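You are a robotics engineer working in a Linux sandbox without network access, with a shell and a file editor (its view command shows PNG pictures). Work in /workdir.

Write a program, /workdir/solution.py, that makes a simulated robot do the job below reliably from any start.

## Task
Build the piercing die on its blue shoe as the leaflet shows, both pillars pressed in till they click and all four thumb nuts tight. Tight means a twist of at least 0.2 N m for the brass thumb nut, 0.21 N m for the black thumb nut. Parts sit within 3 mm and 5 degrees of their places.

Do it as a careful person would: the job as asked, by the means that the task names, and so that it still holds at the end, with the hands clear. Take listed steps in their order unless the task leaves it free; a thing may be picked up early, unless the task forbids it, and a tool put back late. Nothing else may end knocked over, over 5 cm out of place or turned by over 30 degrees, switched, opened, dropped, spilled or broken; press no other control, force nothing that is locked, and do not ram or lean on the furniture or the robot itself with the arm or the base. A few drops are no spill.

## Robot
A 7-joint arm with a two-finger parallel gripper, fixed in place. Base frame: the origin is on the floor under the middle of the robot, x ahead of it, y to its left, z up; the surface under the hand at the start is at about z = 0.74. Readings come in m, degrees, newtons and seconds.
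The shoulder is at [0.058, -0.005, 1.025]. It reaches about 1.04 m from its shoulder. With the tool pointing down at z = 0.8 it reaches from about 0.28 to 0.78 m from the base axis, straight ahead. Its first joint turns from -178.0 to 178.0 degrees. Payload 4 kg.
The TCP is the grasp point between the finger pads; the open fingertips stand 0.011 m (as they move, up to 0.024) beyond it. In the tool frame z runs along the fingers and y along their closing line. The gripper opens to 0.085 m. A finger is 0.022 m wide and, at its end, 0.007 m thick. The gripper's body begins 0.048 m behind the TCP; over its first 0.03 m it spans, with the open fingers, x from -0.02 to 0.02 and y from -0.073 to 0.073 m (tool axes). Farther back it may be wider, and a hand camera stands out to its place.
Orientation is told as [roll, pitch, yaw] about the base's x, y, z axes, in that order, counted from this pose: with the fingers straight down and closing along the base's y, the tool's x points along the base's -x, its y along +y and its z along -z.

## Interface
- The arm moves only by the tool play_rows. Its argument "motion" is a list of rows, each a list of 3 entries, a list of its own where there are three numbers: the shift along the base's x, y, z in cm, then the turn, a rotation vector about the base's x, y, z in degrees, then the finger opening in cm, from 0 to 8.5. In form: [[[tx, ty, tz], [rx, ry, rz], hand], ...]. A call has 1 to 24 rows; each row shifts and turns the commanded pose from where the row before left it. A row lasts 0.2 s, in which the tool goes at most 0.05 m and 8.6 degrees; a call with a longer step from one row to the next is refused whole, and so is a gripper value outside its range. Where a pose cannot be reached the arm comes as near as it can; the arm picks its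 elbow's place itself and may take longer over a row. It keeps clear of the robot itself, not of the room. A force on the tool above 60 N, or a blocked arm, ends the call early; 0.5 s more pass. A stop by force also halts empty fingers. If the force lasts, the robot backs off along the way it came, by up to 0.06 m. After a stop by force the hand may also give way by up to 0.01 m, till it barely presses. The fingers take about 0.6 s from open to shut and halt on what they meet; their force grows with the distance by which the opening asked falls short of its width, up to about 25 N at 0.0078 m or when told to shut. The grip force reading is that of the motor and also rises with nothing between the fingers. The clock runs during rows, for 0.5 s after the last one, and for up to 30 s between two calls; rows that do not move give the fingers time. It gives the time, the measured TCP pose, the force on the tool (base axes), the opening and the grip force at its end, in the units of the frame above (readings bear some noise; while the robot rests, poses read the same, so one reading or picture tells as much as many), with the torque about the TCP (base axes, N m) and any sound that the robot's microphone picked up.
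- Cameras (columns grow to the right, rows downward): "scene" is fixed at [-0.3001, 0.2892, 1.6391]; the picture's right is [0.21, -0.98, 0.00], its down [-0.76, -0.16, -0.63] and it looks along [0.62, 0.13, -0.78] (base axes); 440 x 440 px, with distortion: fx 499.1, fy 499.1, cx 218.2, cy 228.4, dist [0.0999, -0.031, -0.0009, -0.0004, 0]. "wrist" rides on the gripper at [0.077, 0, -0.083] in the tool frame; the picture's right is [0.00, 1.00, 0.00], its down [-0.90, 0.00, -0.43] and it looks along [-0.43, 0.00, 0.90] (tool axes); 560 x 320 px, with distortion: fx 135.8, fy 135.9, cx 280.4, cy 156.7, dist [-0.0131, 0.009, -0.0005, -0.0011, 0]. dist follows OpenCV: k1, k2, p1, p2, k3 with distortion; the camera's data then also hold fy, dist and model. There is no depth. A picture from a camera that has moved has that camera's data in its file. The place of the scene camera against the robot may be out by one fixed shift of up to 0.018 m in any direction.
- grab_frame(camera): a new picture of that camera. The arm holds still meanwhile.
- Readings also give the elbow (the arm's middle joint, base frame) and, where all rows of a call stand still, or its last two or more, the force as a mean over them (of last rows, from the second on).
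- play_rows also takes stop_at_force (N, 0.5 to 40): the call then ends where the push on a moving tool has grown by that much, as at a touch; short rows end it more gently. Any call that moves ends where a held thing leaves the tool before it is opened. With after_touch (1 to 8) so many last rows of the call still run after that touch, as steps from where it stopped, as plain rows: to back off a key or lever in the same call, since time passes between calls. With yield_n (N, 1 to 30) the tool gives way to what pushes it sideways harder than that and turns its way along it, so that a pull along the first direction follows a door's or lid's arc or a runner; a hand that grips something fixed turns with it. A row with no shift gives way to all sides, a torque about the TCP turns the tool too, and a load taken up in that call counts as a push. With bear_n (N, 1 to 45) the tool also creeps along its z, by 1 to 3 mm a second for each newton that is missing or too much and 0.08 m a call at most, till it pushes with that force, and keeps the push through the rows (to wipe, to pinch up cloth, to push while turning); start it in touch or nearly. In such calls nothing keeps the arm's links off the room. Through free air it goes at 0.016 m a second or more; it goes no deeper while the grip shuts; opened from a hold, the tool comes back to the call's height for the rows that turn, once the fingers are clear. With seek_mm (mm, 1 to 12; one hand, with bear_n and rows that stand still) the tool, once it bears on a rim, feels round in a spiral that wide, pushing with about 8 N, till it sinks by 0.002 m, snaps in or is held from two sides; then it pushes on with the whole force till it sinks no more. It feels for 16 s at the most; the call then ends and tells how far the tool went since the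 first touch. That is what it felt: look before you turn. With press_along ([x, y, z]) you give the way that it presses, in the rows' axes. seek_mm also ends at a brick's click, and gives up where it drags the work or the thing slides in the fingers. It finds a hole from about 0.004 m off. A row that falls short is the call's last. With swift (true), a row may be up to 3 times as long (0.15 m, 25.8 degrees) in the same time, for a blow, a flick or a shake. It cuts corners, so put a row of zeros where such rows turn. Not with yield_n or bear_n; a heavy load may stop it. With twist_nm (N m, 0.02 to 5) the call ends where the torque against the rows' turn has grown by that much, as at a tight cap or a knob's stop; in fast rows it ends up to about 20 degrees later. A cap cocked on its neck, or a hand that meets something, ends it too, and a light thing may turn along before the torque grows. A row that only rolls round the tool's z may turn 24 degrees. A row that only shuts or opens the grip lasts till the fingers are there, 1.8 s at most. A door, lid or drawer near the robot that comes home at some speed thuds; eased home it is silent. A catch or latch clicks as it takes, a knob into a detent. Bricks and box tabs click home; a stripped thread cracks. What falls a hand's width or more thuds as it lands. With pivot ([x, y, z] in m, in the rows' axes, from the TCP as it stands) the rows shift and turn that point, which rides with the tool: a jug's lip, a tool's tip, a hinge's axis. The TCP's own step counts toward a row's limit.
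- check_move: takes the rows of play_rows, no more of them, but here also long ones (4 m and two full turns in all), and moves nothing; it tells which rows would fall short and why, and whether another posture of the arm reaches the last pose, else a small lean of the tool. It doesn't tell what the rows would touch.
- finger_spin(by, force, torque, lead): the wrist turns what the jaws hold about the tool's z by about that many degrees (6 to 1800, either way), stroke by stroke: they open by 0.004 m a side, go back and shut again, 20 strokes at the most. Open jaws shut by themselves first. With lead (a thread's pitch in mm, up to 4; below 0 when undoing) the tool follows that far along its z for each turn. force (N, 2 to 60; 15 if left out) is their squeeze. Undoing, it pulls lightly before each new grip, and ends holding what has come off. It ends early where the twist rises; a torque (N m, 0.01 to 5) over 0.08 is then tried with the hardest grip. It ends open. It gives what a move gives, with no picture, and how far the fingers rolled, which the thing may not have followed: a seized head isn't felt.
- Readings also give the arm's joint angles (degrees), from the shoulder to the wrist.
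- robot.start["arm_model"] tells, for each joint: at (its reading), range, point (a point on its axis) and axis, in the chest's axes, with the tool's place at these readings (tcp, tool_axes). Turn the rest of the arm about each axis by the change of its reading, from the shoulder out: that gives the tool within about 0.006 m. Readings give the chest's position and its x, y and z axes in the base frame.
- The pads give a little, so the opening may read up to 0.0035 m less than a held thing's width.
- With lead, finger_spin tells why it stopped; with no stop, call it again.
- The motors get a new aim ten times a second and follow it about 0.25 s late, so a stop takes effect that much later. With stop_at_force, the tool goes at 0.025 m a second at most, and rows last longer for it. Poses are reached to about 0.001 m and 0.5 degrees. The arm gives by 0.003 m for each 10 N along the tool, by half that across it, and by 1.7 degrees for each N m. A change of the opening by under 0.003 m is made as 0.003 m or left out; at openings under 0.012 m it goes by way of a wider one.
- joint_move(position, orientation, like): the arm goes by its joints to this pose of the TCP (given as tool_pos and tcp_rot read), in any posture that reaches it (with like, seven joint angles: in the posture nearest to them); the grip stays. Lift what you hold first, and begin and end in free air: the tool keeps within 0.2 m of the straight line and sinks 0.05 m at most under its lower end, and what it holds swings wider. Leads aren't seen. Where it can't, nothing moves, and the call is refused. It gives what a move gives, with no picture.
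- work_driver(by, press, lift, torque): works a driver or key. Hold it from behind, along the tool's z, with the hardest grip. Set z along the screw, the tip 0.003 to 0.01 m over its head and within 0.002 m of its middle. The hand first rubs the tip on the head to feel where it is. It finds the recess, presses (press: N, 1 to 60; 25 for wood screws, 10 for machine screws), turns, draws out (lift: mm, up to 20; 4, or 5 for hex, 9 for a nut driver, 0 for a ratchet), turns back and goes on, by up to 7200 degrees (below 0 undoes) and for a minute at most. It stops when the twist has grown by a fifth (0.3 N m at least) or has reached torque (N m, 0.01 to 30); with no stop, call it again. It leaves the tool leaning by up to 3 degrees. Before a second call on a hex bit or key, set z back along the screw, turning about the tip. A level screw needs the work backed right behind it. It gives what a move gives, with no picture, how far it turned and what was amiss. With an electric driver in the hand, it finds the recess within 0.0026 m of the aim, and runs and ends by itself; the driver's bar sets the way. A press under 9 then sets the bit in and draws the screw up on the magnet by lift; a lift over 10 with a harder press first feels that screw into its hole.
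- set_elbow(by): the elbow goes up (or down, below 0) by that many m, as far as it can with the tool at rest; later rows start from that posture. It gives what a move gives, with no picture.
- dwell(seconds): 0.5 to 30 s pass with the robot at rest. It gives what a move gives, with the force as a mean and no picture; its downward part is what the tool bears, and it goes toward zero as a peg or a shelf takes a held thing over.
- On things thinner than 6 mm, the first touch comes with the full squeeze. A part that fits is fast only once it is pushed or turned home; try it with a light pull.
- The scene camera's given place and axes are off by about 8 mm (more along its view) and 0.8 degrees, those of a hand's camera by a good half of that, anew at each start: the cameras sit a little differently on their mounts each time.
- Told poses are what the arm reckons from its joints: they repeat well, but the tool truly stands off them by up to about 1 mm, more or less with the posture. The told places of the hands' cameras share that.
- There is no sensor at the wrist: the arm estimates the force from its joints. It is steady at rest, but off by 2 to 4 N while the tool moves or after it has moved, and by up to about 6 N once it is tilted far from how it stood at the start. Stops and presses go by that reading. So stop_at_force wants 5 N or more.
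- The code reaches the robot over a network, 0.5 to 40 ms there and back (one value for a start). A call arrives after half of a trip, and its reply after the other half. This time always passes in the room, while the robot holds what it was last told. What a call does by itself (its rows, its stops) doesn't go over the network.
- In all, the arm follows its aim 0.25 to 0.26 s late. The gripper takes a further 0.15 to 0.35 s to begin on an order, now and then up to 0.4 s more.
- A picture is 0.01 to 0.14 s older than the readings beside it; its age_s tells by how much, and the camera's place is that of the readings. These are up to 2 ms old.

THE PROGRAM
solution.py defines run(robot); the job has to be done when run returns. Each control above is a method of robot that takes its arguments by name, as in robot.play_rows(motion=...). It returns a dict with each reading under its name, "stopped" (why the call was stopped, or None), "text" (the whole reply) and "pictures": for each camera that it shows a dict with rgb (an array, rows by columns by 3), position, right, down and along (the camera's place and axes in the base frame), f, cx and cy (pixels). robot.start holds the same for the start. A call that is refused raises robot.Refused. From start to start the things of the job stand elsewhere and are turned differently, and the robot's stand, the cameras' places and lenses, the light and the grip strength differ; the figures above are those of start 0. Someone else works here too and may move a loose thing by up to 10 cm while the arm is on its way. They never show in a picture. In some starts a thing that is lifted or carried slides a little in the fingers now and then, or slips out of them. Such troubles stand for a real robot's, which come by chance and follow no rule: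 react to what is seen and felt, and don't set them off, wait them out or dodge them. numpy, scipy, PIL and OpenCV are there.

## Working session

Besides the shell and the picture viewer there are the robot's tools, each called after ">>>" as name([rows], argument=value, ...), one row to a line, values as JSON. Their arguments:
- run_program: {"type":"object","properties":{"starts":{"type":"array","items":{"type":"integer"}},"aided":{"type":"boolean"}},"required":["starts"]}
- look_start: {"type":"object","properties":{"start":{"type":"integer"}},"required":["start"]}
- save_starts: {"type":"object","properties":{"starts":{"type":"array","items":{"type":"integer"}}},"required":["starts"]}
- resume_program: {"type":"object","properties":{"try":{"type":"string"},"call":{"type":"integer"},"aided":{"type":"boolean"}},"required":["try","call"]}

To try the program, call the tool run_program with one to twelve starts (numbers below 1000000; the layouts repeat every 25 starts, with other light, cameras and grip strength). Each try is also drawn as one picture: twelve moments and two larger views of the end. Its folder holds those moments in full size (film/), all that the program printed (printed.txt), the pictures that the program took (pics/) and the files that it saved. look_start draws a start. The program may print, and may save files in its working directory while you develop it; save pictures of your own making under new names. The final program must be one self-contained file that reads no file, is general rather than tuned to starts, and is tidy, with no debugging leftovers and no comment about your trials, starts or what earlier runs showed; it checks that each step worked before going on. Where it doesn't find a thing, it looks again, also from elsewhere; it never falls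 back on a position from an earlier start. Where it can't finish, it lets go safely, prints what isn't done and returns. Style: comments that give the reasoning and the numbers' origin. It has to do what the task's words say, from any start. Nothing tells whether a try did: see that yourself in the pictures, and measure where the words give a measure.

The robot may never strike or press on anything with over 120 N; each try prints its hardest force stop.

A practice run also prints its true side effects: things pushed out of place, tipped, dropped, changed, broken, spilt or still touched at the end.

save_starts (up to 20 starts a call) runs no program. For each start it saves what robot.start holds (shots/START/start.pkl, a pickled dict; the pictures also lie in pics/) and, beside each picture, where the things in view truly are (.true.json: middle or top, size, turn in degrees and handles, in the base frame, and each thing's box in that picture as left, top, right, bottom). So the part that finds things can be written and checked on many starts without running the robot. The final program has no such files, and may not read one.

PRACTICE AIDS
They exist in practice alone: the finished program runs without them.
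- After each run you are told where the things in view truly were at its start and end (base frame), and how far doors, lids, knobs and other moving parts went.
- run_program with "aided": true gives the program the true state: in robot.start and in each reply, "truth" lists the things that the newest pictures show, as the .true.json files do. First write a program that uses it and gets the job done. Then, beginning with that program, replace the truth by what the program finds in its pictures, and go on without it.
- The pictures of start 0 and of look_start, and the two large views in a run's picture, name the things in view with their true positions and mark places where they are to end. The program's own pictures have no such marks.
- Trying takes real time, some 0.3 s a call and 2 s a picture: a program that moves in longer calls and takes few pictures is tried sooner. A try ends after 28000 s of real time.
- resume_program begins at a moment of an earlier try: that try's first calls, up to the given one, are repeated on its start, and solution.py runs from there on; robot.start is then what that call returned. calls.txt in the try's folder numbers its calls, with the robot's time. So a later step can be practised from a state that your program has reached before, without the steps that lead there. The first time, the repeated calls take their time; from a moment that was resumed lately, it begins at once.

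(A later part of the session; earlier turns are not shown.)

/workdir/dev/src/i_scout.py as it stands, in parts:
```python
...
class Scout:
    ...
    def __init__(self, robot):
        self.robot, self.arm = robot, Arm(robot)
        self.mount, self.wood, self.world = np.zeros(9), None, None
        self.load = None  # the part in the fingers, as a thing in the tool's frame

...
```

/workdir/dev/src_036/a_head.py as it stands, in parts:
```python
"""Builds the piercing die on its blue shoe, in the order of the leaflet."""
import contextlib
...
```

```bash
cd /workdir/dev; f(){ sed -n "/$2/,/$3/p" ../runs/036_start$1/log.txt | grep -E "TROUBLE|INJECT|study|aside|plan|grip|rake|touched|seated|pressed|==|down|<" | grep -v -E "study.*\(0\.[012]" | sed 's/array//g; s/  */ /g; s/piercing //g; s/the fingers//; s/^[0-9]* //; s/; the comm.*//; s/ wrist.*tilt/ t/; s/study punch -> //' | cut -c1-95 | head -$4; }; f 88 '== 14' '== 15' 50; echo; f 95 '== 15' '== 16' 26
```

```text
[923|252] == 14 punch 0.0
[923|252] plan punch 0.0 0.1 lean 0 0 wrist -3 58
[929|253] grip 0.0129 [-0. -0.1 0.5]
[932|254] < play_rows thud None
[932|254] INJECT 3 29 [-323. 15. 215.]
[933|254] TROUBLE injected
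[963|265] ('punch', (0.33), ([ 9. , -30.4, 63.6]), (95.1), 181)
[963|265] aside punch 1.1 0.0 lean 45 0 t 90
[970|266] grip 0.0 [-0.3 -0.1 -0.6]
[970|266] TROUBLE  did not close on it squarely
[1009|280] ('punch', (0.33), ([ 12. , -30.7, 64.5]), (94.8), 182)
[1009|280] aside punch 1.6 0.0 lean 5 0 t 90
[1016|281] grip 0.0 [-0.1 0.1 -0.1]
[1016|281] TROUBLE  did not close on it squarely
[1046|292] ('punch', (0.34), ([ 10. , -30.5, 64.7]), (95.4), 182)
[1046|292] aside punch 2.2 0.0 lean 45 0 t 90
[1053|293] grip 0.0 [-0.5 -0.7 -1. ]
[1053|293] TROUBLE  did not close on it squarely
[1083|304] ('punch', (0.32), ([ 35.5, -29.8, 65.1]), (97.2), 182)
[1083|304] rake punch [ 36. -30. 65.] [-20. -22. 0.]
[1088|304] TROUBLE it is no longer where it was
[1118|315] ('punch', (0.34), ([ 10.5, -30.7, 64.2]), (95.6), 181)
[1118|315] aside punch 2.2 0.0 lean 6 0 t 90
[1125|316] grip 0.0 [ 0. -0.3 -0.2]
[1125|316] TROUBLE  did not close on it squarely
[1162|330] ('punch', (0.33), ([ 14. , -30.5, 64.6]), (95.2), 182)
[1162|330] aside punch 3.2 0.0 lean 45 0 t 90
[1169|331] grip 0.0 [-0.2 -0.6 -1. ]
[1169|331] TROUBLE  did not close on it squarely
[1199|342] ('punch', (0.33), ([ 6.7, -30.6, 64.9]), (93.0), -2)
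[1199|342] aside punch 3.5 0.0 lean 3 0 t 90
[1206|343] grip 0.0 [-0.2 -0.1 -0.4]
[1206|343] TROUBLE  did not close on it squarely
[1353|400] plan punch 0.0 0.1 lean 0 0 wrist 36 58
[1359|401] grip 0.0129 [ 0.1 -0.3 -0.4]
[1375|403] down 0.7 [0.4 0.3] [ 1. -0. 9.]
[1379|404] seated 0.58 [0.5 0.5 4. ] 0.0
[1384|404] touched -0.4
[1384|404] == 15 punch 26.0

[986|241] == 15 punch 26.0
[986|241] aside punch 0.2 0.1 lean 4 0 t 90
[992|242] grip 0.0128 [ 0.2 0.3 -0.1]
[1009|246] ('punch', (0.53), ([260.6, -60.8, -17. ]), (88.5), 151)
[1009|246] aside punch 0.3 0.1 lean 1 0 t 90
[1015|247] grip 0.0128 [ 0.4 -0. -0. ]
[1033|251] ('punch', (0.51), ([280.4, -81.4, -17.7]), (86.1), 151)
[1033|251] plan punch 0.6 2.3 lean 26 60 wrist -106 -58
[1040|252] grip 0.0128 [-0.1 -0.7 -0.4]
[1044|253] INJECT 22 31 [ 65. -14. 194.]
[1045|253] TROUBLE injected
[1074|264] ('punch', (0.46), ([ 64.5, -76. , -3. ]), (67.9), 84)
[1074|264] aside punch 0.3 0.5 lean 12 10 t 90
[1080|265] grip 0.0 [-0.7 0.4 2.4]
[1080|265] TROUBLE  did not close on it squarely
[1109|276] ('punch', (0.45), ([ 60.6, -79. , -7. ]), (107.7), 239)
[1109|276] aside punch 0.5 0.1 lean 18 0 t 90
[1115|277] grip 0.006 [ 0.1 -0.4 -0.3]
[1132|281] ('punch', (0.52), ([242.8, -78.5, -17.7]), (86.1), 153)
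[1132|281] aside punch 1.3 0.1 lean 4 0 t 90
[1139|282] grip 0.0128 [-0. -0.1 -0.2]
[1156|286] ('punch', (0.5), ([261.6, -79. , -18. ]), (85.9), 151)
[1156|286] plan punch 1.8 2.3 lean 26 60 wrist -108 -58
[1163|287] grip 0.0128 [ 0.2 0.3 -0. ]
[1198|289] down 16.6 [-0.3 2. ] [-0. -5. 3.]
[1202|290] seated 0.37 [-0.5 0.5 0. ] 0.0
```

```bash
cd /workdir; wc dev/src/*
```

```text
   105    300   2635 dev/src/a_head.py
   205   1326  10062 dev/src/b_arm.py
   214   1393  11313 dev/src/c_view.py
   213   1636  11703 dev/src/d_shapes.py
   166   1101   8711 dev/src/e_fit.py
   347   2646  19941 dev/src/f_find.py
   115    749   5867 dev/src/g_world.py
   278   2335  15995 dev/src/h_plan.py
   179   1121   9780 dev/src/i_scout.py
   444   3124  26042 dev/src/j_job.py
  2266  15731 122049 total
```

```bash
cd /workdir; cat dev/src/j_job.py
```

```text
# ---------------------------------------------------------------------------------------------
# Building
# ---------------------------------------------------------------------------------------------

HOSTS = {BUTTON: BLOCK, PUNCH: HOLDER, SHANK: HOLDER, BLACK_NUT: HOLDER}  # the others sit on the shoe
THREAD_PITCH = 1.25 * MM  # M8
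TRIES = 10
GAUGE_BIAS = 0.55 * MM  # a held part seems that much farther to the camera's side than it is
CAPTURE = 0.8 * MM  # how far off the chamfers catch a round part


class Builder(Scout):
    def __init__(self, robot):
        super().__init__(robot)
        self.origin = None  # where the fingers took the load
        self.shunned = []  # grasps that have failed on the present part
        self.at_seat = False  # whether the present part may have been left at its seat

    def build(self):
        self.sort_out(self.learn_the_workplace())
        for part, places, height, entry in STEPS:
            for place in places:
                self.install(Seat(part, place, height, entry))

    def install(self, seat):
        """Gets one part into its seat. After any mishap it looks at the seat and the board anew."""
        world, part, reason = self.world, seat.part, "it could not be taken in a way that fits"
        self.shunned, self.at_seat, self.arm.clicked, stale = [], False, False, False
        for _ in range(TRIES):
            try:
                if not (self.at_seat and self.recover_at(seat)):
                    if stale or part in self.missing():
                        stale = False
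                        self.look_for(part)
                    if not self.fetch_and_fit(seat):
                        continue
                world.built.append(Thing(part, world.shoe.pose @ seat.local))
                world.map_ground()
                return
            except Lost:
                raise
            except (Trouble, self.robot.Refused) as trouble:
                if DEBUG: print('TROUBLE', trouble)
                reason, stale = trouble, True
                self.let_go()
        raise Trouble(f"{part.name}: {reason}")

    def fetch_and_fit(self, seat):
        """Fits the handiest of the loose parts and returns True, or else moves one to where it
        can be taken better and returns False."""
        world = self.world
        things = [thing for thing in world.loose if thing.shape is seat.part]
        # One that has ended up on the shoe is in the others' way.
        things = [thing for thing in things if inside(*world.shoe.pose.inv()(thing.middle)[:2], *SHOE.size[:2])] or things
        plans = [(plan, thing) for thing in things
                 for plan in [plan_carry(thing, world, at_seat(seat, world), seat.entry + 0.015, self.shunned)] if plan]
        if not plans:
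            self.move_aside(things)
            return False
        (pick, put), thing = min(plans, key=lambda entry: sum(stop.cost for stop in entry[0]))
        if DEBUG: print('plan', seat.part.name, round(pick.cost, 1), round(put.cost, 1), 'lean', round(angle_between(pick.tool.axis, -UP)), round(angle_between(put.tool.axis, -UP)), 'wrist', round(wrist_angle(pick.tool)), round(wrist_angle(put.tool)))
        self.take(thing, pick)
        self.lift()
        self.at_seat = True
        self.go(put.tool.raised(seat.entry + 0.012 - self.early(seat, put)))
        if seat.part in TIGHT:
            self.screw_on(seat)
        else:
            self.insert(seat, put)
        if abs(self.settle(seat, self.find_at(seat, [self.look()])[0])) > 2 * MM:
            raise Trouble("it is not home")
        return True

    def early(self, seat, put):
        """How far over its seat the plan lets go of the part."""
        return (put.tool @ put.hold.inv()).p[2] - self.world.shoe.pose(seat.local.p)[2]

    def move_aside(self, things):
        """Sets one of the things down on a free spot or, failing that, draws it into the open."""
        for plan, move in ((lambda thing, world: plan_carry(thing, world, set_aside(thing, world), 0.04, self.shunned), self.set_down),
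                           (plan_rake, self.rake)):
            for thing in things:
                steps = plan(thing, self.world)
                if steps:
                    return self.study(move(thing, *steps))
        raise Trouble("the fingers have no room to take it")

    def set_down(self, thing, pick, put):
        if DEBUG: print('aside', thing.shape.name, round(pick.cost, 1), round(put.cost, 1), 'lean', round(angle_between(pick.tool.axis, -UP)), round(angle_between(put.tool.axis, -UP)), 'wrist', round(wrist_angle(pick.tool)), round(wrist_angle(put.tool)), 'tilt', round((put.tool @ put.hold.inv()).tilt))
        self.take(thing, pick)
        self.lift()
        self.go(put.tool.raised(0.03))
        self.arm.feel(put.tool.p[2] + 6 * MM, 8, 5 * MM)
        self.arm.feel(put.tool.p[2] - 0.5 * MM)
        moved = Thing(thing.shape, self.arm.pose @ self.load.pose)
        if not thing.shape.round and moved.pose.tilt > 20:
            # One finger is under the plate, and is drawn out lengthwise to let it down.
            self.arm.grip(put.opening)
            self.arm.move(self.arm.aim @ Pose(-0.03 * UP), 3 * MM)
            foot = min(moved.pose(thing.shape.corners), key=lambda corner: corner[2])
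            moved.pose = Pose(foot, swing(moved.pose.axis, UP)) @ Pose(-foot) @ moved.pose
        self.release(put.opening)
        return moved

    def rake(self, thing, tool, stroke, moved):
        """The pads grip better than the wood does: about 5 N on top draw a round part along, 20 N a plate."""
        arm = self.arm
        if DEBUG: print('rake', thing.shape.name, (self.world.shoe.pose.inv()(thing.middle) * 1000).round(), (stroke @ self.world.shoe.pose.R * 1000).round())
        self.go(tool.raised(0.02), 0.0)
        self.world.loose.remove(thing)
        if not arm.feel(tool.p[2] - 6 * MM, step=MM):
            raise Trouble("it is no longer where it was")
        pressed = tool.at_height(arm.pose.p[2] - (3 if thing.shape.round else 12) * MM)
        arm.play(line(pressed, pressed.shifted(stroke), 2 * MM), stop_at_force=35)
        if DEBUG: print('raked', ((arm.pose.p - tool.p - stroke) * 1000).round(1), np.round(arm.reply['wrist_force']))
        arm.move(arm.aim.raised(0.03), 5 * MM)
        return moved

    def take(self, thing, pick):
        """Looks at the thing once more from just over it, as it may have been moved, and grips it."""
        arm, world, part = self.arm, self.world, thing.shape
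        self.go(pick.tool.raised(HOVER), pick.opening)
        pose = seen_again(thing, world, self.look())
        world.loose.remove(thing)
        if pose is None:
            raise Trouble("it is no longer where it was")
        tool = pose @ thing.pose.inv() @ pick.tool
        if DEBUG: print('take', ((pose.p - thing.pose.p) * 1000).round(1), 'joints', np.round(arm.joints))
        arm.move(tool.at_height(arm.aim.p[2]))
        self.shunned.append(tool)
        arm.feel(tool.p[2], 8, 4 * MM)
        if arm.pose.p[2] > tool.p[2] + 2.5 * MM:
            raise Trouble("the fingers met something on the way down")
        arm.grip(0.0)
        if DEBUG: print('grip', arm.width, ((arm.pose.p - tool.p) * 1000).round(1))
        # The pads give, so the opening reads up to 3.5 mm less than the part's width.
        if not -4 * MM < arm.width - span(part, pick.hold) < 2 * MM:
            raise Trouble("the fingers did not close on it squarely")
        # Shutting centres and squares the part; along the pads it stays where it lay.
        off = arm.pose.inv() @ tool
        pitch = np.degrees(Rotation.from_matrix(off.R).as_rotvec()[1])
        self.load = Thing(part, Pose(off.p * [1, 0, 1], turn([0, 1, 0], pitch)) @ pick.hold.inv())
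        self.origin = arm.aim
        tipped = thing.pose.tilt > 1
        self.gauge(self.look(), slack_of((1, 0.3, 0.5 if tipped else 0), (0, 2 if tipped else 0.3, 0)))

    def gauge(self, view, slack, carried=False):
        """Corrects the load's place in the fingers from a view. One view tells little about how far
        away the load is, so that is only changed for a plate that has clearly slid down on its way.
        A pillar that was taken lying may have swung by its weight."""
        tool, part = self.arm.pose, self.load.shape
        pads = tool @ Pose(UP * (fingertip(part.width) - part.depth / 2))
        held = Thing(part, tool @ self.load.pose.shifted((GAUGE_BIAS, 0, 0)))
        if carried and (part is PILLAR or not part.round):
            pitches, sinks = (range(-24, 25), range(-1, 2)) if part.round else ((-4, 0, 4), range(2, 14))
            tries = [Thing(part, pads @ Pose(R=turn([0, 1, 0], pitch)) @ pads.inv() @ held.pose) for pitch in pitches]
            slides = np.array([along * tool.R[:, 0] - sink * UP for along in (-1, 0, 1) for sink in sinks]) * MM
            slid, score = search(tries, [view], slides)
            before = search([held], [view], box_corners(np.arange(-1, 2), [0], np.arange(-1, 3)) @ tool.R.T * MM)[1]
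            if DEBUG: print('slide', round(score, 2), round(before, 2), ((slid.middle - held.middle) @ tool.R * 1000).round(1), round(slid.pose.angle_to(held.pose)), 'SLID' * bool(score > before + 0.08))
            if score > before + 0.08:
                held, slack = slid, np.maximum(slack, slack_of((0.5, 0, 1), (0, 1, 0)))
        pose, share = refine(held, [view], slack, self.world.near(pads.p), (2, 1.5), pads)
        pose = (tool.inv() @ pose).shifted((-GAUGE_BIAS, 0, 0))
        if DEBUG: print('gauge', ((pose(part.middle) - self.load.middle) * 1000).round(1), round(pose.angle_to(self.load.pose), 1), round(share, 2))
        self.load.pose = pose

    def lift(self):
        """Straight up, which also draws a part out of its hole. The heaviest part weighs 8 N."""
        if self.arm.feel(self.arm.aim.p[2] + 0.04, 20, 5 * MM):
            raise Trouble("it does not come up" if self.holding() else "it slipped out of the fingers")

    def holding(self):
        load, arm = self.load, self.arm
        return load is not None and arm.opening == 0 and arm.width > span(load.shape, load.pose.inv()) - 4 * MM

    def release(self, opening, rise=0.04):
        self.arm.grip(opening)
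        self.load = None
        self.arm.play(line(self.arm.aim, self.arm.aim.raised(0.012), 6 * MM))
        self.arm.move(drawn_in(self.arm.aim.raised(rise - 0.012)))

    def let_go(self):
        """Puts a held part back where it came from, unless it is stuck, and takes the hand away."""
        arm = self.arm
        arm.grip(arm.opening)
        if self.holding() and not arm.feel(arm.aim.p[2] + 0.03, 20, 5 * MM):
            with contextlib.suppress(Trouble, self.robot.Refused):
                self.go(self.origin.raised(0.04))
            if arm.feel(self.origin.p[2]) and self.holding() and not self.load.shape.stands:
                arm.seek(3, 8)
        arm.grip(max(arm.width + 7 * MM, arm.opening))
        self.load = None
        self.rest()

    def seat_in(self, seat, views, load=()):
        """The seat's pose as the views have it, from the edges of what it lies on."""
        world = self.world
        host = next((thing for thing in world.built if thing.shape is HOSTS.get(seat.part)), world.shoe)
        seen, share = refine(host, views, slack_of((1.5, 1.5, 0.5), (0, 0, 0.5)), [world.shoe, *world.built, *load])
        if DEBUG: print('aim', (((seen @ host.pose.inv() @ world.shoe.pose @ seat.local).p - world.shoe.pose(seat.local.p)) @ world.shoe.pose.R * 1000).round(1), round(wrap(seen.yaw - host.pose.yaw), 2), round(share, 2), [round(t.pose.tilt, 1) for t in load])
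        return seen @ host.pose.inv() @ world.shoe.pose @ seat.local

    def aim_at(self, seat):
        """The tool pose that puts the load on its seat. One view shows both, so the errors of the
        camera and of the arm's posture cancel."""
        part, view = seat.part, self.look()
        if not self.holding():
            raise Trouble("it slipped out of the fingers")
        self.gauge(view, slack_of((0.5, 0.3, 0), (0, 0.7, 0)), carried=True)
        held = Thing(part, self.arm.pose @ self.load.pose)
        target = self.seat_in(seat, [view], [held])
        if part.round:
            target.R = swing(held.pose.axis, UP) @ held.pose.R
        elif abs(wrap(target.yaw - held.pose.yaw)) > 90:
            target = target @ level((0, 0, 0), 180)
        return target @ self.load.pose.inv()

    def enter(self, seat, tool):
        """Starts a plate on its studs, feeling round for them; tool is the pose that would seat it.
        True if it has gone on."""
        arm, mouth = self.arm, tool.p[2] + seat.entry
        arm.feel(mouth - 4.5 * MM)
        if DEBUG: print('peck', round((arm.pose.p[2] - mouth) * 1000, 1))
        if self.hangs_low(tool, mouth):
            return False
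        for reach in (2, 4):
            if arm.pose.p[2] > mouth - 3 * MM:
                arm.seek(reach, 11)
                if DEBUG: print('seek', round((arm.pose.p[2] - tool.p[2]) * 1000, 1), ((arm.pose.p - tool.p) * 1000).round(1)[:2], arm.stopped)
        return arm.pose.p[2] < mouth - 3 * MM

    def peck(self, seat, tool):
        """The same for a round part. Feeling round would swing it between the pads, so it is set
        down lightly again and again, each time where its hole is likeliest still to be. Shutting
        has centred it across the pads, so it is mostly off along them."""
        arm, mouth = self.arm, tool.p[2] + seat.entry
        grid = Grid(level(tool.p, tool_yaw(tool)), (9 * MM, 3 * MM), 0.2 * MM)
        places, odds = grid.points(0), (1 + np.sum((grid.local / [1.5 * MM, 0.8 * MM]) ** 2, -1)) ** -1.5
        arm.feel(mouth + (9 * MM if seat.part is PUNCH else 2 * MM))  # a punch that has slid must not be bumped
        for _ in range(40):
            arm.dab(mouth - 3 * MM)
            if DEBUG: print('peck', ((arm.pose.p - tool.p) @ grid.frame.R * 1000).round(1)[:2], round((arm.pose.p[2] - mouth) * 1000, 1), *arm.__dict__.pop('dabs', []))
            if self.hangs_low(tool, mouth):
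                return False
            if arm.pose.p[2] < mouth - 1.8 * MM:
                arm.feel(mouth - 5.5 * MM)
                if arm.pose.p[2] < mouth - 3.5 * MM:
                    return True
            odds[np.linalg.norm((places - arm.pose.p)[..., :2], axis=-1) < CAPTURE] *= 0.05
            best = ndimage.gaussian_filter(odds, 0.6 * CAPTURE / grid.cell).argmax()
            up = arm.aim.at_height(arm.pose.p[2] + 2.5 * MM)
            over = Pose(places.reshape(-1, 3)[best], tool.R).at_height(up.p[2])
            arm.follow([up, up, over, over.raised(-MM)])
        raise Trouble("it does not find its hole")

    def hangs_low(self, tool, mouth):
        """Whether the load has touched early. It then hangs that much lower than was thought."""
        if not self.holding():
            raise Trouble("it slipped out of the fingers")
        above = self.arm.pose.p[2] - mouth
        if above > 2.5 * MM:
            self.load.pose = self.load.pose.shifted(-above * tool.R[2])
        return above > 2.5 * MM

    def insert(self, seat, put):
        """Lowers the load into its seat. A round part that is well in is let go wherever it stops,
        as it may have slid in the fingers, and goes home more easily by itself."""
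        arm, part, early = self.arm, seat.part, self.early(seat, put)
        for _ in range(4):
            tool = self.aim_at(seat)
            # A part that is let go early stops there; the others go down till they bear.
            end, near = tool.p[2] + (early if early > MM else -3 * MM), tool.p[2] + early + 3.5 * MM
            arm.clicked = False
            arm.move(tool.at_height(arm.aim.p[2]))
            if (self.peck if part.round else self.enter)(seat, tool):
                arm.feel(end, 7, 3 * MM)
                if DEBUG: print('down', round((arm.pose.p[2] - tool.p[2]) * 1000, 1), ((arm.pose.p - tool.p) * 1000).round(1)[:2], np.round(arm.reply['wrist_force']))
                if arm.pose.p[2] > near and part is not PILLAR:
                    arm.seek(2, 11)
                    arm.feel(end, 10)
                    if DEBUG: print('seek', round((arm.pose.p[2] - tool.p[2]) * 1000, 1), ((arm.pose.p - tool.p) * 1000).round(1)[:2], arm.stopped)
                if part.round or arm.pose.p[2] <= near:
                    break
            if arm.feel(max(arm.pose.p[2] + 8 * MM, tool.p[2] + seat.entry + 0.012), 20, 5 * MM):
                raise Trouble("it has jammed")
        else:
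            raise Trouble("it does not go in")
        if part is PILLAR and not arm.clicked:
            arm.press(28)  # such a fit takes up to 24 N
            if DEBUG: print('press', round((arm.pose.p[2] - tool.p[2]) * 1000, 1), arm.clicked, np.round(arm.reply['wrist_force']))
        self.release(put.opening)

    def find_at(self, seat, views):
        """The part as it is at its seat, where it may stand high or, if a plate, cocked on its
        studs, and the score."""
        world, part = self.world, seat.part
        known = world.shoe.pose @ seat.local
        home = self.seat_in(seat, views, [Thing(part, known)])
        # Each step of the pitch moves a plate's ends by 2 mm.
        pitches = [0] if part.round else np.arange(-4, 5) * np.degrees(2 * MM / part.high[0])
        # The search starts 1 mm up, so that the block does not hide a flush button's rim.
        tries = [Thing(part, home @ Pose(UP * MM, turn([0, 1, 0], pitch))) for pitch in pitches]
        shifts = box_corners(*[np.arange(-1, 2) * 0.5 * MM] * 2, np.arange(-2, seat.entry / MM + 2) * MM)
        found, score = search(tries, views, shifts, world.built + [world.shoe])
        if DEBUG: print('seated', round(score, 2), ((found.pose.p - home.p) * 1000).round(1), round(found.pose.tilt, 1))
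        return Thing(part, known @ home.inv() @ found.pose), score

    def recover_at(self, seat):
        """After a mishap: True if the part is at its seat and could be got home. If it is there
        but will not go home, it counts as loose again."""
        world, part = self.world, seat.part
        with world.minding(Thing(part, world.shoe.pose @ seat.local.raised(min(seat.entry, 0.02)))):
            tools = views_round(Thing(part, world.shoe.pose @ seat.local), world)
            views = [view for tool in tools for view in self.look_from([tool])]
        if not views:
            return False
        self.follow_shoe(views)
        home = world.shoe.pose @ seat.local
        found, score = self.find_at(seat, views)
        if part in TIGHT:
            # A nut can also land on its stud askew or hub up.
            askew, rival = identify([part], Thing(part, home.raised(seat.entry / 2)), world, views)
            if DEBUG: print('askew', round(rival, 2), round(askew.pose.tilt), ((askew.middle - home.p) * 1000).round())
            if rival > max(score + 0.03, least_score(part)) and (askew.pose.tilt > 8 or not overlap(askew, found)):
                world.loose = [thing for thing in world.loose if not overlap(thing, askew)] + [askew]
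                return False
        if score < 0.3 or part is BUTTON and top_shows(found, views) < 0.4:
            return False
        world.loose = [thing for thing in world.loose if not overlap(thing, found)]
        if part in TIGHT and score > 0.45:
            left = max(found.pose.p[2] - home.p[2], 0)
            tool = tool_pose(home.p + UP * (left + part.foot + fingertip(part.width)), heading(home.p - SHOULDER) + 180)
            self.go(tool.raised(0.04), part.width + 0.012)
            self.arm.feel(tool.p[2])
            self.run_down(part, home.p, left)
            found, _ = self.find_at(seat, [self.look()])
        height = self.settle(seat, found)
        if height > 2 * MM:
            found.pose = found.pose.raised(height - self.heights(seat, found).max())
            if part is BUTTON and height > seat.entry - 4 * MM:
                self.study(found)  # it lies on the block, any way up
            else:
                world.loose.append(found)
        return abs(height) <= 2 * MM and (part not in TIGHT or score > 0.45)

    def heights(self, seat, found):
        """How far each of the part's touch points is over its place, as found."""
        spots = touch_points(seat.part)
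        return (found.pose(spots) - (self.world.shoe.pose @ seat.local)(spots))[:, 2]

    def settle(self, seat, found):
        """Feels with the fingertips how high the part stands over its seat (far below 0 if it is
        not there), and presses it home if it has gone in at all. A cocked plate comes free when
        its high end is pressed. Returns the height that is left."""
        arm, part, home = self.arm, seat.part, self.world.shoe.pose @ seat.local
        highs = np.maximum(self.heights(seat, found), 0)
        if part is SPRING:
            return max(highs[0] - 2 * MM, 0)  # by eye, which is good to 2 mm; the pillar is in the fingers' way
        for force in (25, 40):
            for i in np.argsort(-highs):
                top = home(touch_points(part)[i])
                with self.world.minding(Thing(part, home.raised(max(highs[i], 0)))):
                    highs[i] = self.touch(top + UP * max(highs[i], 0), range(0, 360, 15)) - top[2]
                if DEBUG: print('touched', round(highs[i] * 1000, 1))
                if (-2 * MM if part is PILLAR and not arm.clicked else 1.2 * MM) < highs[i] < seat.entry - 4 * MM:
                    arm.press(force)
                    highs[i] = arm.pose.p[2] - fingertip(0) - top[2]
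                    if DEBUG: print('pressed', round(highs[i] * 1000, 1), arm.clicked)
            if highs.max() < 1.5 * MM and (part is not PILLAR or arm.clicked):
                break
        return highs.max()

    def screw_on(self, seat):
        """Starts the nut on its stud, and runs it down."""
        arm = self.arm
        for wobble in np.array([0.6, 1.3, 2.0]) * MM:
            tool = self.aim_at(seat)
            axis = tool(self.load.pose.p)
            arm.move(tool.raised(seat.entry + 5 * MM), 0.01)
            arm.feel(tool.p[2] + 2 * MM, 5, MM)
            if DEBUG: print('nut down', round((arm.pose.p[2] - tool.p[2]) * 1000, 1), ((arm.pose.p - tool.p) * 1000).round(1)[:2], np.round(arm.reply['wrist_force']), self.load.pose.p.round(4))
            # The first stroke is about the nut's own axis, which circles a little to find the stud's tip.
            stroke = wrist_angle(arm.aim) + WRIST_RANGE
            circling = [(stroke * t, wobble * np.sin(np.pi * t) * bearing(1080 * t)) for t in np.arange(1, 37) / 36]
            arm.play([level(axis + aside - UP * THREAD_PITCH * angle / 360, -angle) @ Pose(-axis) @ arm.aim
                      for angle, aside in circling])
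            arm.feel(tool.p[2] + 2 * MM, 5, MM)
            if DEBUG: print('first stroke', round((arm.pose.p[2] - tool.p[2]) * 1000, 1), np.round(arm.reply['wrist_force']))
            # A nut that is on does not let itself be pushed aside. (A pull would lift the holder.)
            start, before = arm.aim, arm.pose.p
            arm.play(line(start, start @ Pose((0, 4 * MM, 0)), 2 * MM))
            caught = np.linalg.norm(arm.pose.p - before) < 1.8 * MM
            if DEBUG: print('nudge', ((arm.pose.p - before) * 1000).round(1), caught, np.round(arm.reply['wrist_force']))
            if not self.holding():
                raise Trouble("it slipped out of the fingers")
            if caught and start.p[2] - tool.p[2] < seat.entry + 2 * MM:
                arm.move(start)
                self.load = None
                return self.run_down(seat.part, axis, start.p[2] - tool.p[2])
            if arm.feel(tool.p[2] + seat.entry + 0.012, 15):
                break
            arm.roll(-stroke)
        raise Trouble("its thread does not catch")

    def run_down(self, part, axis, left):
        """Turns the nut, which has about `left` to go, down its stud in strokes till it is tight.
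        The twist reading wanders by 0.1 N m, so it asks for more than the task does, and only
        believes it when three strokes in a row, each from a new grip, are stopped by it."""
        arm, opening, stops = self.arm, part.width + 6 * MM, 0
        while left > -5 * MM:
            arm.grip(opening)
            if wrist_angle(arm.aim) < -80:
                arm.roll(wrist_angle(arm.aim) - WRIST_RANGE)
            # The tool is on the stud's axis, with the fingertips at the foot of the nut's rim.
            centre = axis + UP * (part.foot + fingertip(part.width) + max(left, 0))
            arm.play([Pose(centre, swing(arm.aim.axis, -UP) @ arm.aim.R)] * 2)
            arm.grip(0.0)
            if arm.width < part.width - 5 * MM:
                raise Trouble("it is not on its stud")
            before = wrist_angle(arm.aim)
            free = arm.roll(before + WRIST_RANGE, 8 if stops else 13, THREAD_PITCH, twist_nm=TIGHT[part] + 0.07)
            turned = before - wrist_angle(arm.aim)
            left -= THREAD_PITCH * max(turned, 20) / 360
            stops = 0 if free else stops + 1 if turned < 45 else 1
            if DEBUG: print('stroke', round(left * 1000, 1), round(before), round(turned), stops, arm.reply['torque'][2], np.round(arm.reply['wrist_force']), np.round(arm.joints), arm.width, arm.reply['grip_force'])
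            if stops == 3:
                # A last pinch takes it to where the pads slip, at about 0.4 N m.
                arm.roll(15, 5)
                if DEBUG: print('pinch', arm.reply['torque'][2])
                return self.release(opening)
        raise Trouble("it does not get tight")


def run(robot):
    builder = Builder(robot)
    try:
        builder.build()
        print("The die is built.")
    except (Trouble, robot.Refused) as trouble:
        built = builder.world.built if builder.world else []
        parts = [part.name for part, places, _, _ in STEPS for _ in places][len(built):]
        print(f"Stopped: {trouble}. Not fitted: {', '.join(parts)}.")
    builder.let_go()
```

```bash
cd /workdir; cat dev/src/i_scout.py dev/src/g_world.py
```

```text
# ---------------------------------------------------------------------------------------------
# Looking round
# ---------------------------------------------------------------------------------------------

# Eight views from 0.26 m cover the board; x and y in the shoe's frame.
SURVEY = np.array([(110, 120), (330, 120), (330, -125), (110, -125),
                   (-110, -125), (-330, -125), (-330, 120), (-110, 120)]) * MM


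class Scout:
    """Takes the hand round the workplace, and keeps the world up to date."""

    def __init__(self, robot):
        self.robot, self.arm = robot, Arm(robot)
        self.mount, self.wood, self.world = np.zeros(9), None, None
        self.load = None  # the part in the fingers, as a thing in the tool's frame

    def look(self):
        picture = self.robot.grab_frame(camera="wrist")["pictures"]["wrist"]
        view = View(picture, self.arm.pose, self.arm.width, self.mount)
        return view if self.wood is None else view.colours(self.wood)

    def travel(self, tool, opening):
        """Empty fingers only go to the opening once they are up, clear of what they were at."""
        arm = self.arm
        opening = arm.opening if opening is None else opening
        change = opening != arm.opening
        up, onward = self.world.route(arm.aim, tool, [arm.width, opening] if change else [arm.width], self.load)
        if change:
            arm.follow(up)
            up, arm.opening = [], opening
            if opening == 0:
                arm.grip(0.0)
        arm.follow(up + onward)

    def go(self, tool, opening=None):
        """Travels to the pose. If the arm gets to a joint's end, it tries again from a fresh posture."""
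        try:
            self.travel(tool, opening)
        except Trouble:
            if self.arm.stopped != OUT_OF_REACH:
                raise
            if DEBUG: print('   go again')
            self.rest()
            self.travel(tool, opening)

    def rest(self):
        """Takes the hand straight up, and to an easy pose in front of the shoe, over everything."""
        arm, z = self.arm, TABLE_TOP + 0.31
        arm.play(within_reach(arm.aim, line(arm.aim, arm.aim.at_height(max(z, arm.aim.p[2])), 0.03), 0.03))
        way = heading(self.world.shoe.pose.p if self.world else arm.aim.p)
        arm.jump(tool_pose(0.4 * bearing(way) + z * UP, way + 180))

    def look_from(self, tools):
        """A view from the first of the poses, or from as near as the arm gets, as a list that is
        empty if there is no pose."""
        for tool in tools:
            try:
                self.go(tool, FULL_OPEN)
            except Trouble:
                if self.arm.stopped != OUT_OF_REACH:
                    raise
            return [self.look()]
        return []

    def find_shoe(self):
        """Looks down on the likeliest blue slabs in the scene camera's picture, then all round the
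        base. From 0.34 m the fingers stay above everything on the table, the leaflet too."""
        scene = View(self.robot.grab_frame(camera="scene")["pictures"]["scene"])
        places = [rough.p for rough, _ in spot_shoe(scene, Grid(level((0.35, 0, 0)), (0.6, 0.85), 0.005), 3)]
        places += [0.55 * bearing(way) + UP * (TABLE_TOP + SHOE_RISE) for way in (0, 30, 60, 90, -30, -60, -90)]
        for place in places:
            for tool in itertools.islice(viewpoints(place, 0.34, [], about(heading(place) + 180), TABLE_TOP + 0.28), 1):
                self.arm.jump(tool)
                view = self.look()
                for rough, _ in spot_shoe(view, Grid(level(place), (0.3, 0.3), 0.003), 2):
                    shoe = fit_shoe(view, rough)
                    if shoe:
                        return shoe
        raise Trouble("the shoe is not to be seen")

    def touch(self, top, yaws):
        """Touches down on the point with the shut fingertips, and returns the height that they find."""
        tools = [tool_pose(top + UP * fingertip(0), yaw) for yaw in yaws]
        others = [thing for thing in self.world.obstacles() if thing.distance(top) > 3 * MM]
        tool = min(tools, key=lambda tool: strain(tool) - 200 * hand_gap(tool.raised(3 * MM), 0, others, 5 * MM))
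        self.go(tool.raised(0.025), 0.0)
        self.arm.feel(tool.p[2] - 0.025, step=3 * MM)
        return self.arm.pose.p[2] - fingertip(0)

    def sweep_board(self, again=0):
        """Views that cover the board. A further round looks from between the places of the last,
        with the hand turned. The fingers stay 3 cm over the pillars in the rack."""
        shoe, views = self.world.shoe.pose, []
        for place in SURVEY * (1, 1.25, 0.6)[again]:
            views += self.look_from(viewpoints(shoe(np.r_[place, -0.022]), 0.26, self.world.obstacles(),
                                               about(shoe.yaw - 90 + (0, 70, -70)[again]), shoe.p[2] + 0.143))
        return views

    def learn_the_workplace(self):
        """Finds the shoe, the leaflet, the board and the rack, and returns the views of the board."""
        shoe = self.find_shoe()
        shoe.pose = shoe.pose.at_height(TABLE_TOP + SHOE_RISE)
        self.world = world = World(shoe)
        outward = heading(shoe.pose.p - SHOULDER) + 180
        close = [view for yaw in (-120, -40, 40, 120) for view in self.look_from(
            viewpoints(shoe.pose.p, 0.17, [], about(outward + yaw), shoe.pose.p[2] + 0.06))]
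        # The front of the shoe's middle is bare, and the fingers pass between the studs.
        shoe.pose = shoe.pose.at_height(self.touch(shoe.pose((0, -0.02, 0)), shoe.pose.yaw + np.array([0, 180])))
        world.table.pose = shoe.pose.raised(-SHOE_RISE)
        self.wood = tint_of_wood(shoe, close)
        world.leaflet = find_leaflet(shoe, [view.colours(self.wood) for view in close])
        views = self.sweep_board()
        self.mount = calibrate(shoe, close + views)
        self.wood = tint_of_wood(shoe, views)
        for view in close + views:
            view.colours(self.wood)
        world.leaflet, world.board = find_leaflet(shoe, close), find_board(shoe, views)
        world.rack = find_rack(world.board, shoe, views)
        world.map_ground()
        return views

    def follow_shoe(self, views):
        """The shoe lies loose on the board, so a mishap may have shifted it, with all that is on it."""
        world, shoe = self.world, self.world.shoe
        tries = [Thing(SHOE, shoe.pose @ level((0, 0, 0), yaw)) for yaw in np.arange(-6, 7, 1.5)]
        found, score = search(tries, views, lattice(0.03, 0.002), world.built)
        pose, _ = refine(found, views, slack_of((2, 2, 0), (0, 0, 1)), world.built)
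        if DEBUG: print('shoe', ((pose.p - shoe.pose.p) * 1000).round(1), round(wrap(pose.yaw - shoe.pose.yaw), 1), round(score, 2))
        if score > 0.35 and np.linalg.norm(pose(SHOE.corners) - shoe.pose(SHOE.corners), axis=1).max() > 2 * MM:
            shift = pose @ shoe.pose.inv()
            for thing in [shoe] + world.built:
                thing.pose = shift @ thing.pose
            world.map_ground()

    def missing(self):
        known = [thing.shape for thing in self.world.built + self.world.loose]
        return [part for part, places, _, _ in STEPS for _ in places[known.count(part):]]

    def study(self, rough):
        """Looks closely, from three sides, at what may be a missing part, and notes it if it is one."""
        world = self.world
        parts = [part for part in dict.fromkeys(self.missing())
                 if alike_in_colour(part, rough.shape) and part.round == rough.shape.round]
        if rough.shape not in parts or among(rough, world.loose):
            return
        with world.minding(rough):
            views = [view for tool in views_round(rough, world) for view in self.look_from([tool])]
        thing, score = identify(parts, rough, world, views) if views else (rough, 0.0)
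        if DEBUG: print('study', rough.shape.name, '->', thing and (thing.shape.name, round(score, 2), (world.shoe.pose.inv()(thing.middle) * 1000).round(1), round(thing.pose.tilt, 1), round(heading(thing.pose.axis) - world.shoe.pose.yaw)))
        if score > least_score(thing.shape) and not among(thing, world.loose + world.built):
            world.loose.append(thing)

    def sort_out(self, views, thorough=False):
        """Drops the loose things that the views no longer show, and looks for the missing ones."""
        world, first = self.world, not self.world.loose + self.world.built
        for thing in list(world.loose):
            near = best_views(views, thing.middle, 2)
            if (top_shows(thing, near) if on_its_shaft(thing) else
                    search([thing], near, lattice(0.002, MM), world.near(thing.middle, but=thing))[1]) < 0.38:
                world.loose.remove(thing)
        # What turns up after a mishap is not trusted from afar (a nut may lie hub up), so twice as
        # many are taken down as are missing, and all are looked at closely.
        known, doubtful = list(world.loose), find_parts(self.missing() * (2 - first), world, views, thorough)
        if not first:
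            world.loose, doubtful = known, world.loose[len(known):] + doubtful
        with world.minding(*doubtful):
            for rough in doubtful:
                self.study(rough)

    def look_for(self, part):
        """Searches the board, then more widely and from elsewhere, till all parts are known. One
        that is still missing then only ends the job if it is the one that is needed now."""
        for again in range(3):
            self.sort_out(self.sweep_board(again), again > 0)
            if not self.missing():
                break
        if not any(thing.shape is part for thing in self.world.loose):
            raise Lost(f"no {part.name} is to be seen")
# ---------------------------------------------------------------------------------------------
# The workplace, and the room that the hand needs in it
# ---------------------------------------------------------------------------------------------


def block_between(x, y, z):
    return np.array([np.mean(x), np.mean(y), np.ptp(x) / 2, np.ptp(y) / 2, 0.0, *z])


@functools.lru_cache(maxsize=None)
def hand_skin(width_mm):
    """Points on the hand (tool frame) at an opening, and the room to keep round each: little at
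    the pads, whose place is known well, and more where the shape is only sketched."""
    pieces = [(block_between(x, side * np.array(y), z), spacing, room) for side in (1, -1)
              for (x, y, z), spacing, room in zip(finger_boxes(width_mm * MM), (4, 4, 5, 7, 7, 7, 10), (1, 1, 1.5, 2, 2, 2, 3))]
    pieces += [(rod(40, -135, -78), 12, 5), (rod(47, -360, -135), 20, 8),  # gripper's base, wrist
               (box(32, 60, -140, -78, x=-46), 10, 5),  # the box on the base's back
               (box(66, 36, -135, -74, x=70), 10, 5), (box(40, 94, -165, -125, x=60), 14, 6)]  # the cameras
    skins = [skin_points(solid, spacing * MM) for solid, spacing, _ in pieces]
    return np.vstack(skins), np.repeat([room * MM for _, _, room in pieces], [len(skin) for skin in skins])


def gap(points, room, things, enough):
    """The least distance between the points and the things, less the room; at most enough."""
    least = enough
    for thing in things:
        near = np.sum((points - thing.middle) ** 2, 1) < (thing.shape.radius + enough + 0.008) ** 2
        if near.any():
            least = min(least, (thing.distance(points[near]) - room[near]).min())
    return least


def hand_at(tool, width, load=None):
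    """Points on the hand and on its load (a thing in the tool's frame), and the room round each."""
    points, room = hand_skin(round(width / MM))
    if load is not None:
        points, room = np.vstack([points, load.pose(load.shape.skin)]), np.r_[room, 0 * load.shape.skin[:, 0]]
    return tool(points), room


def hand_gap(tool, width, things, enough, load=None):
    return gap(*hand_at(tool, width, load), things, enough)


def lowest(tool, width, load=None):
    return hand_at(tool, width, load)[0][:, 2].min()


class World:
    """What is known of the things on the table."""

    def __init__(self, shoe):
        self.shoe = shoe
        self.table = Thing(TABLE, shoe.pose.raised(-SHOE_RISE))
        self.board = self.rack = self.leaflet = self.ground = self.grid = None
        self.built, self.loose = [], []
        self.maybe = []  # what may be there, till that is known

    def standing(self):
        return [thing for thing in (self.shoe, self.rack, self.leaflet) if thing] + self.built + self.loose

    def near(self, point, but=None):
        return [thing for thing in self.standing() if thing is not but and thing.distance(point) < 0.1]

    def obstacles(self, but=None):
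        return [thing for thing in [self.table, self.board] + self.standing() + self.maybe if thing and thing is not but]

    @contextlib.contextmanager
    def minding(self, *things):
        """Keeps the hand off things that may be there."""
        before, self.maybe = self.maybe, [*self.maybe, *things]
        try:
            yield
        finally:
            self.maybe = before

    def map_ground(self):
        self.grid = self.grid or Grid(self.board.pose, BOARD.high[:2] + 0.2, 0.002)
        self.ground = Ground(self.board.pose, self.table.pose.p[2], [self.board, self.shoe, self.rack] + self.built)

    def route(self, start, end, widths, load=None):
        """The poses up, and those across and down again, for a hand with any of the widths. The way
        across is as low as leaves 15 mm round the hand and its load, but over the tallest loose
        part (55 mm), wherever that has been put."""
        things, step = self.obstacles(), 0.025 if load else 0.04
        floor = self.shoe.pose.p[2] + 0.043
        lows = [pose.p[2] + max(floor - lowest(pose, min(widths), load), 0) for pose in (start, end)]
        best = (-np.inf, None, None)
        for z in np.arange(min(lows), max(lows) + 0.22, 0.015):
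            first = drawn_in(start.at_height(max(z, lows[0])))
            across = within_reach(first, sweep(first, drawn_in(end.at_height(max(z, lows[1]))), step), step)
            room = min(hand_gap(pose, width, things, 0.015, load) for width in widths
                       for a, b in zip([first] + across, across) for pose in line(a, b, 0.02))
            best = max(best, (room, first, across), key=lambda entry: entry[0])
            if room >= 0.015:
                break
        _, first, across = best
        up = within_reach(start, line(start, start.at_height(first.p[2]), step), step)
        down = within_reach(across[-1], line(end.at_height(across[-1].p[2]), end, step), step)
        # A row of rest keeps the arm, which follows 0.25 s late, from cutting a corner.
        return up + up[-1:], across + across[-1:] * bool(down) + down

    def free_spots(self, but=None):
        """Places on the board with 5 cm of room all round, those in easy reach and near but first."""
        spots = self.board.pose(box_corners(np.arange(-0.36, 0.37, 0.02), np.arange(-0.14, 0.15, 0.02), [0]))
        room = np.min([thing.distance(spots + 0.01 * UP) for thing in self.standing() if thing is not but], 0)
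        out = np.hypot(*(spots - SHOULDER)[:, :2].T)
        cost = 3 * np.maximum(np.abs(out - 0.48) - 0.07, 0) - 4 * np.minimum(room, 0.08)
        if but is not None:
            cost += 0.3 * np.linalg.norm(spots - but.middle, axis=1)
        chosen = []
        for i in np.argsort(cost):
            if room[i] > 0.035 and all(np.linalg.norm(spots[i] - other) > 0.07 for other in chosen):
                chosen.append(spots[i])
        return chosen[:4]
```

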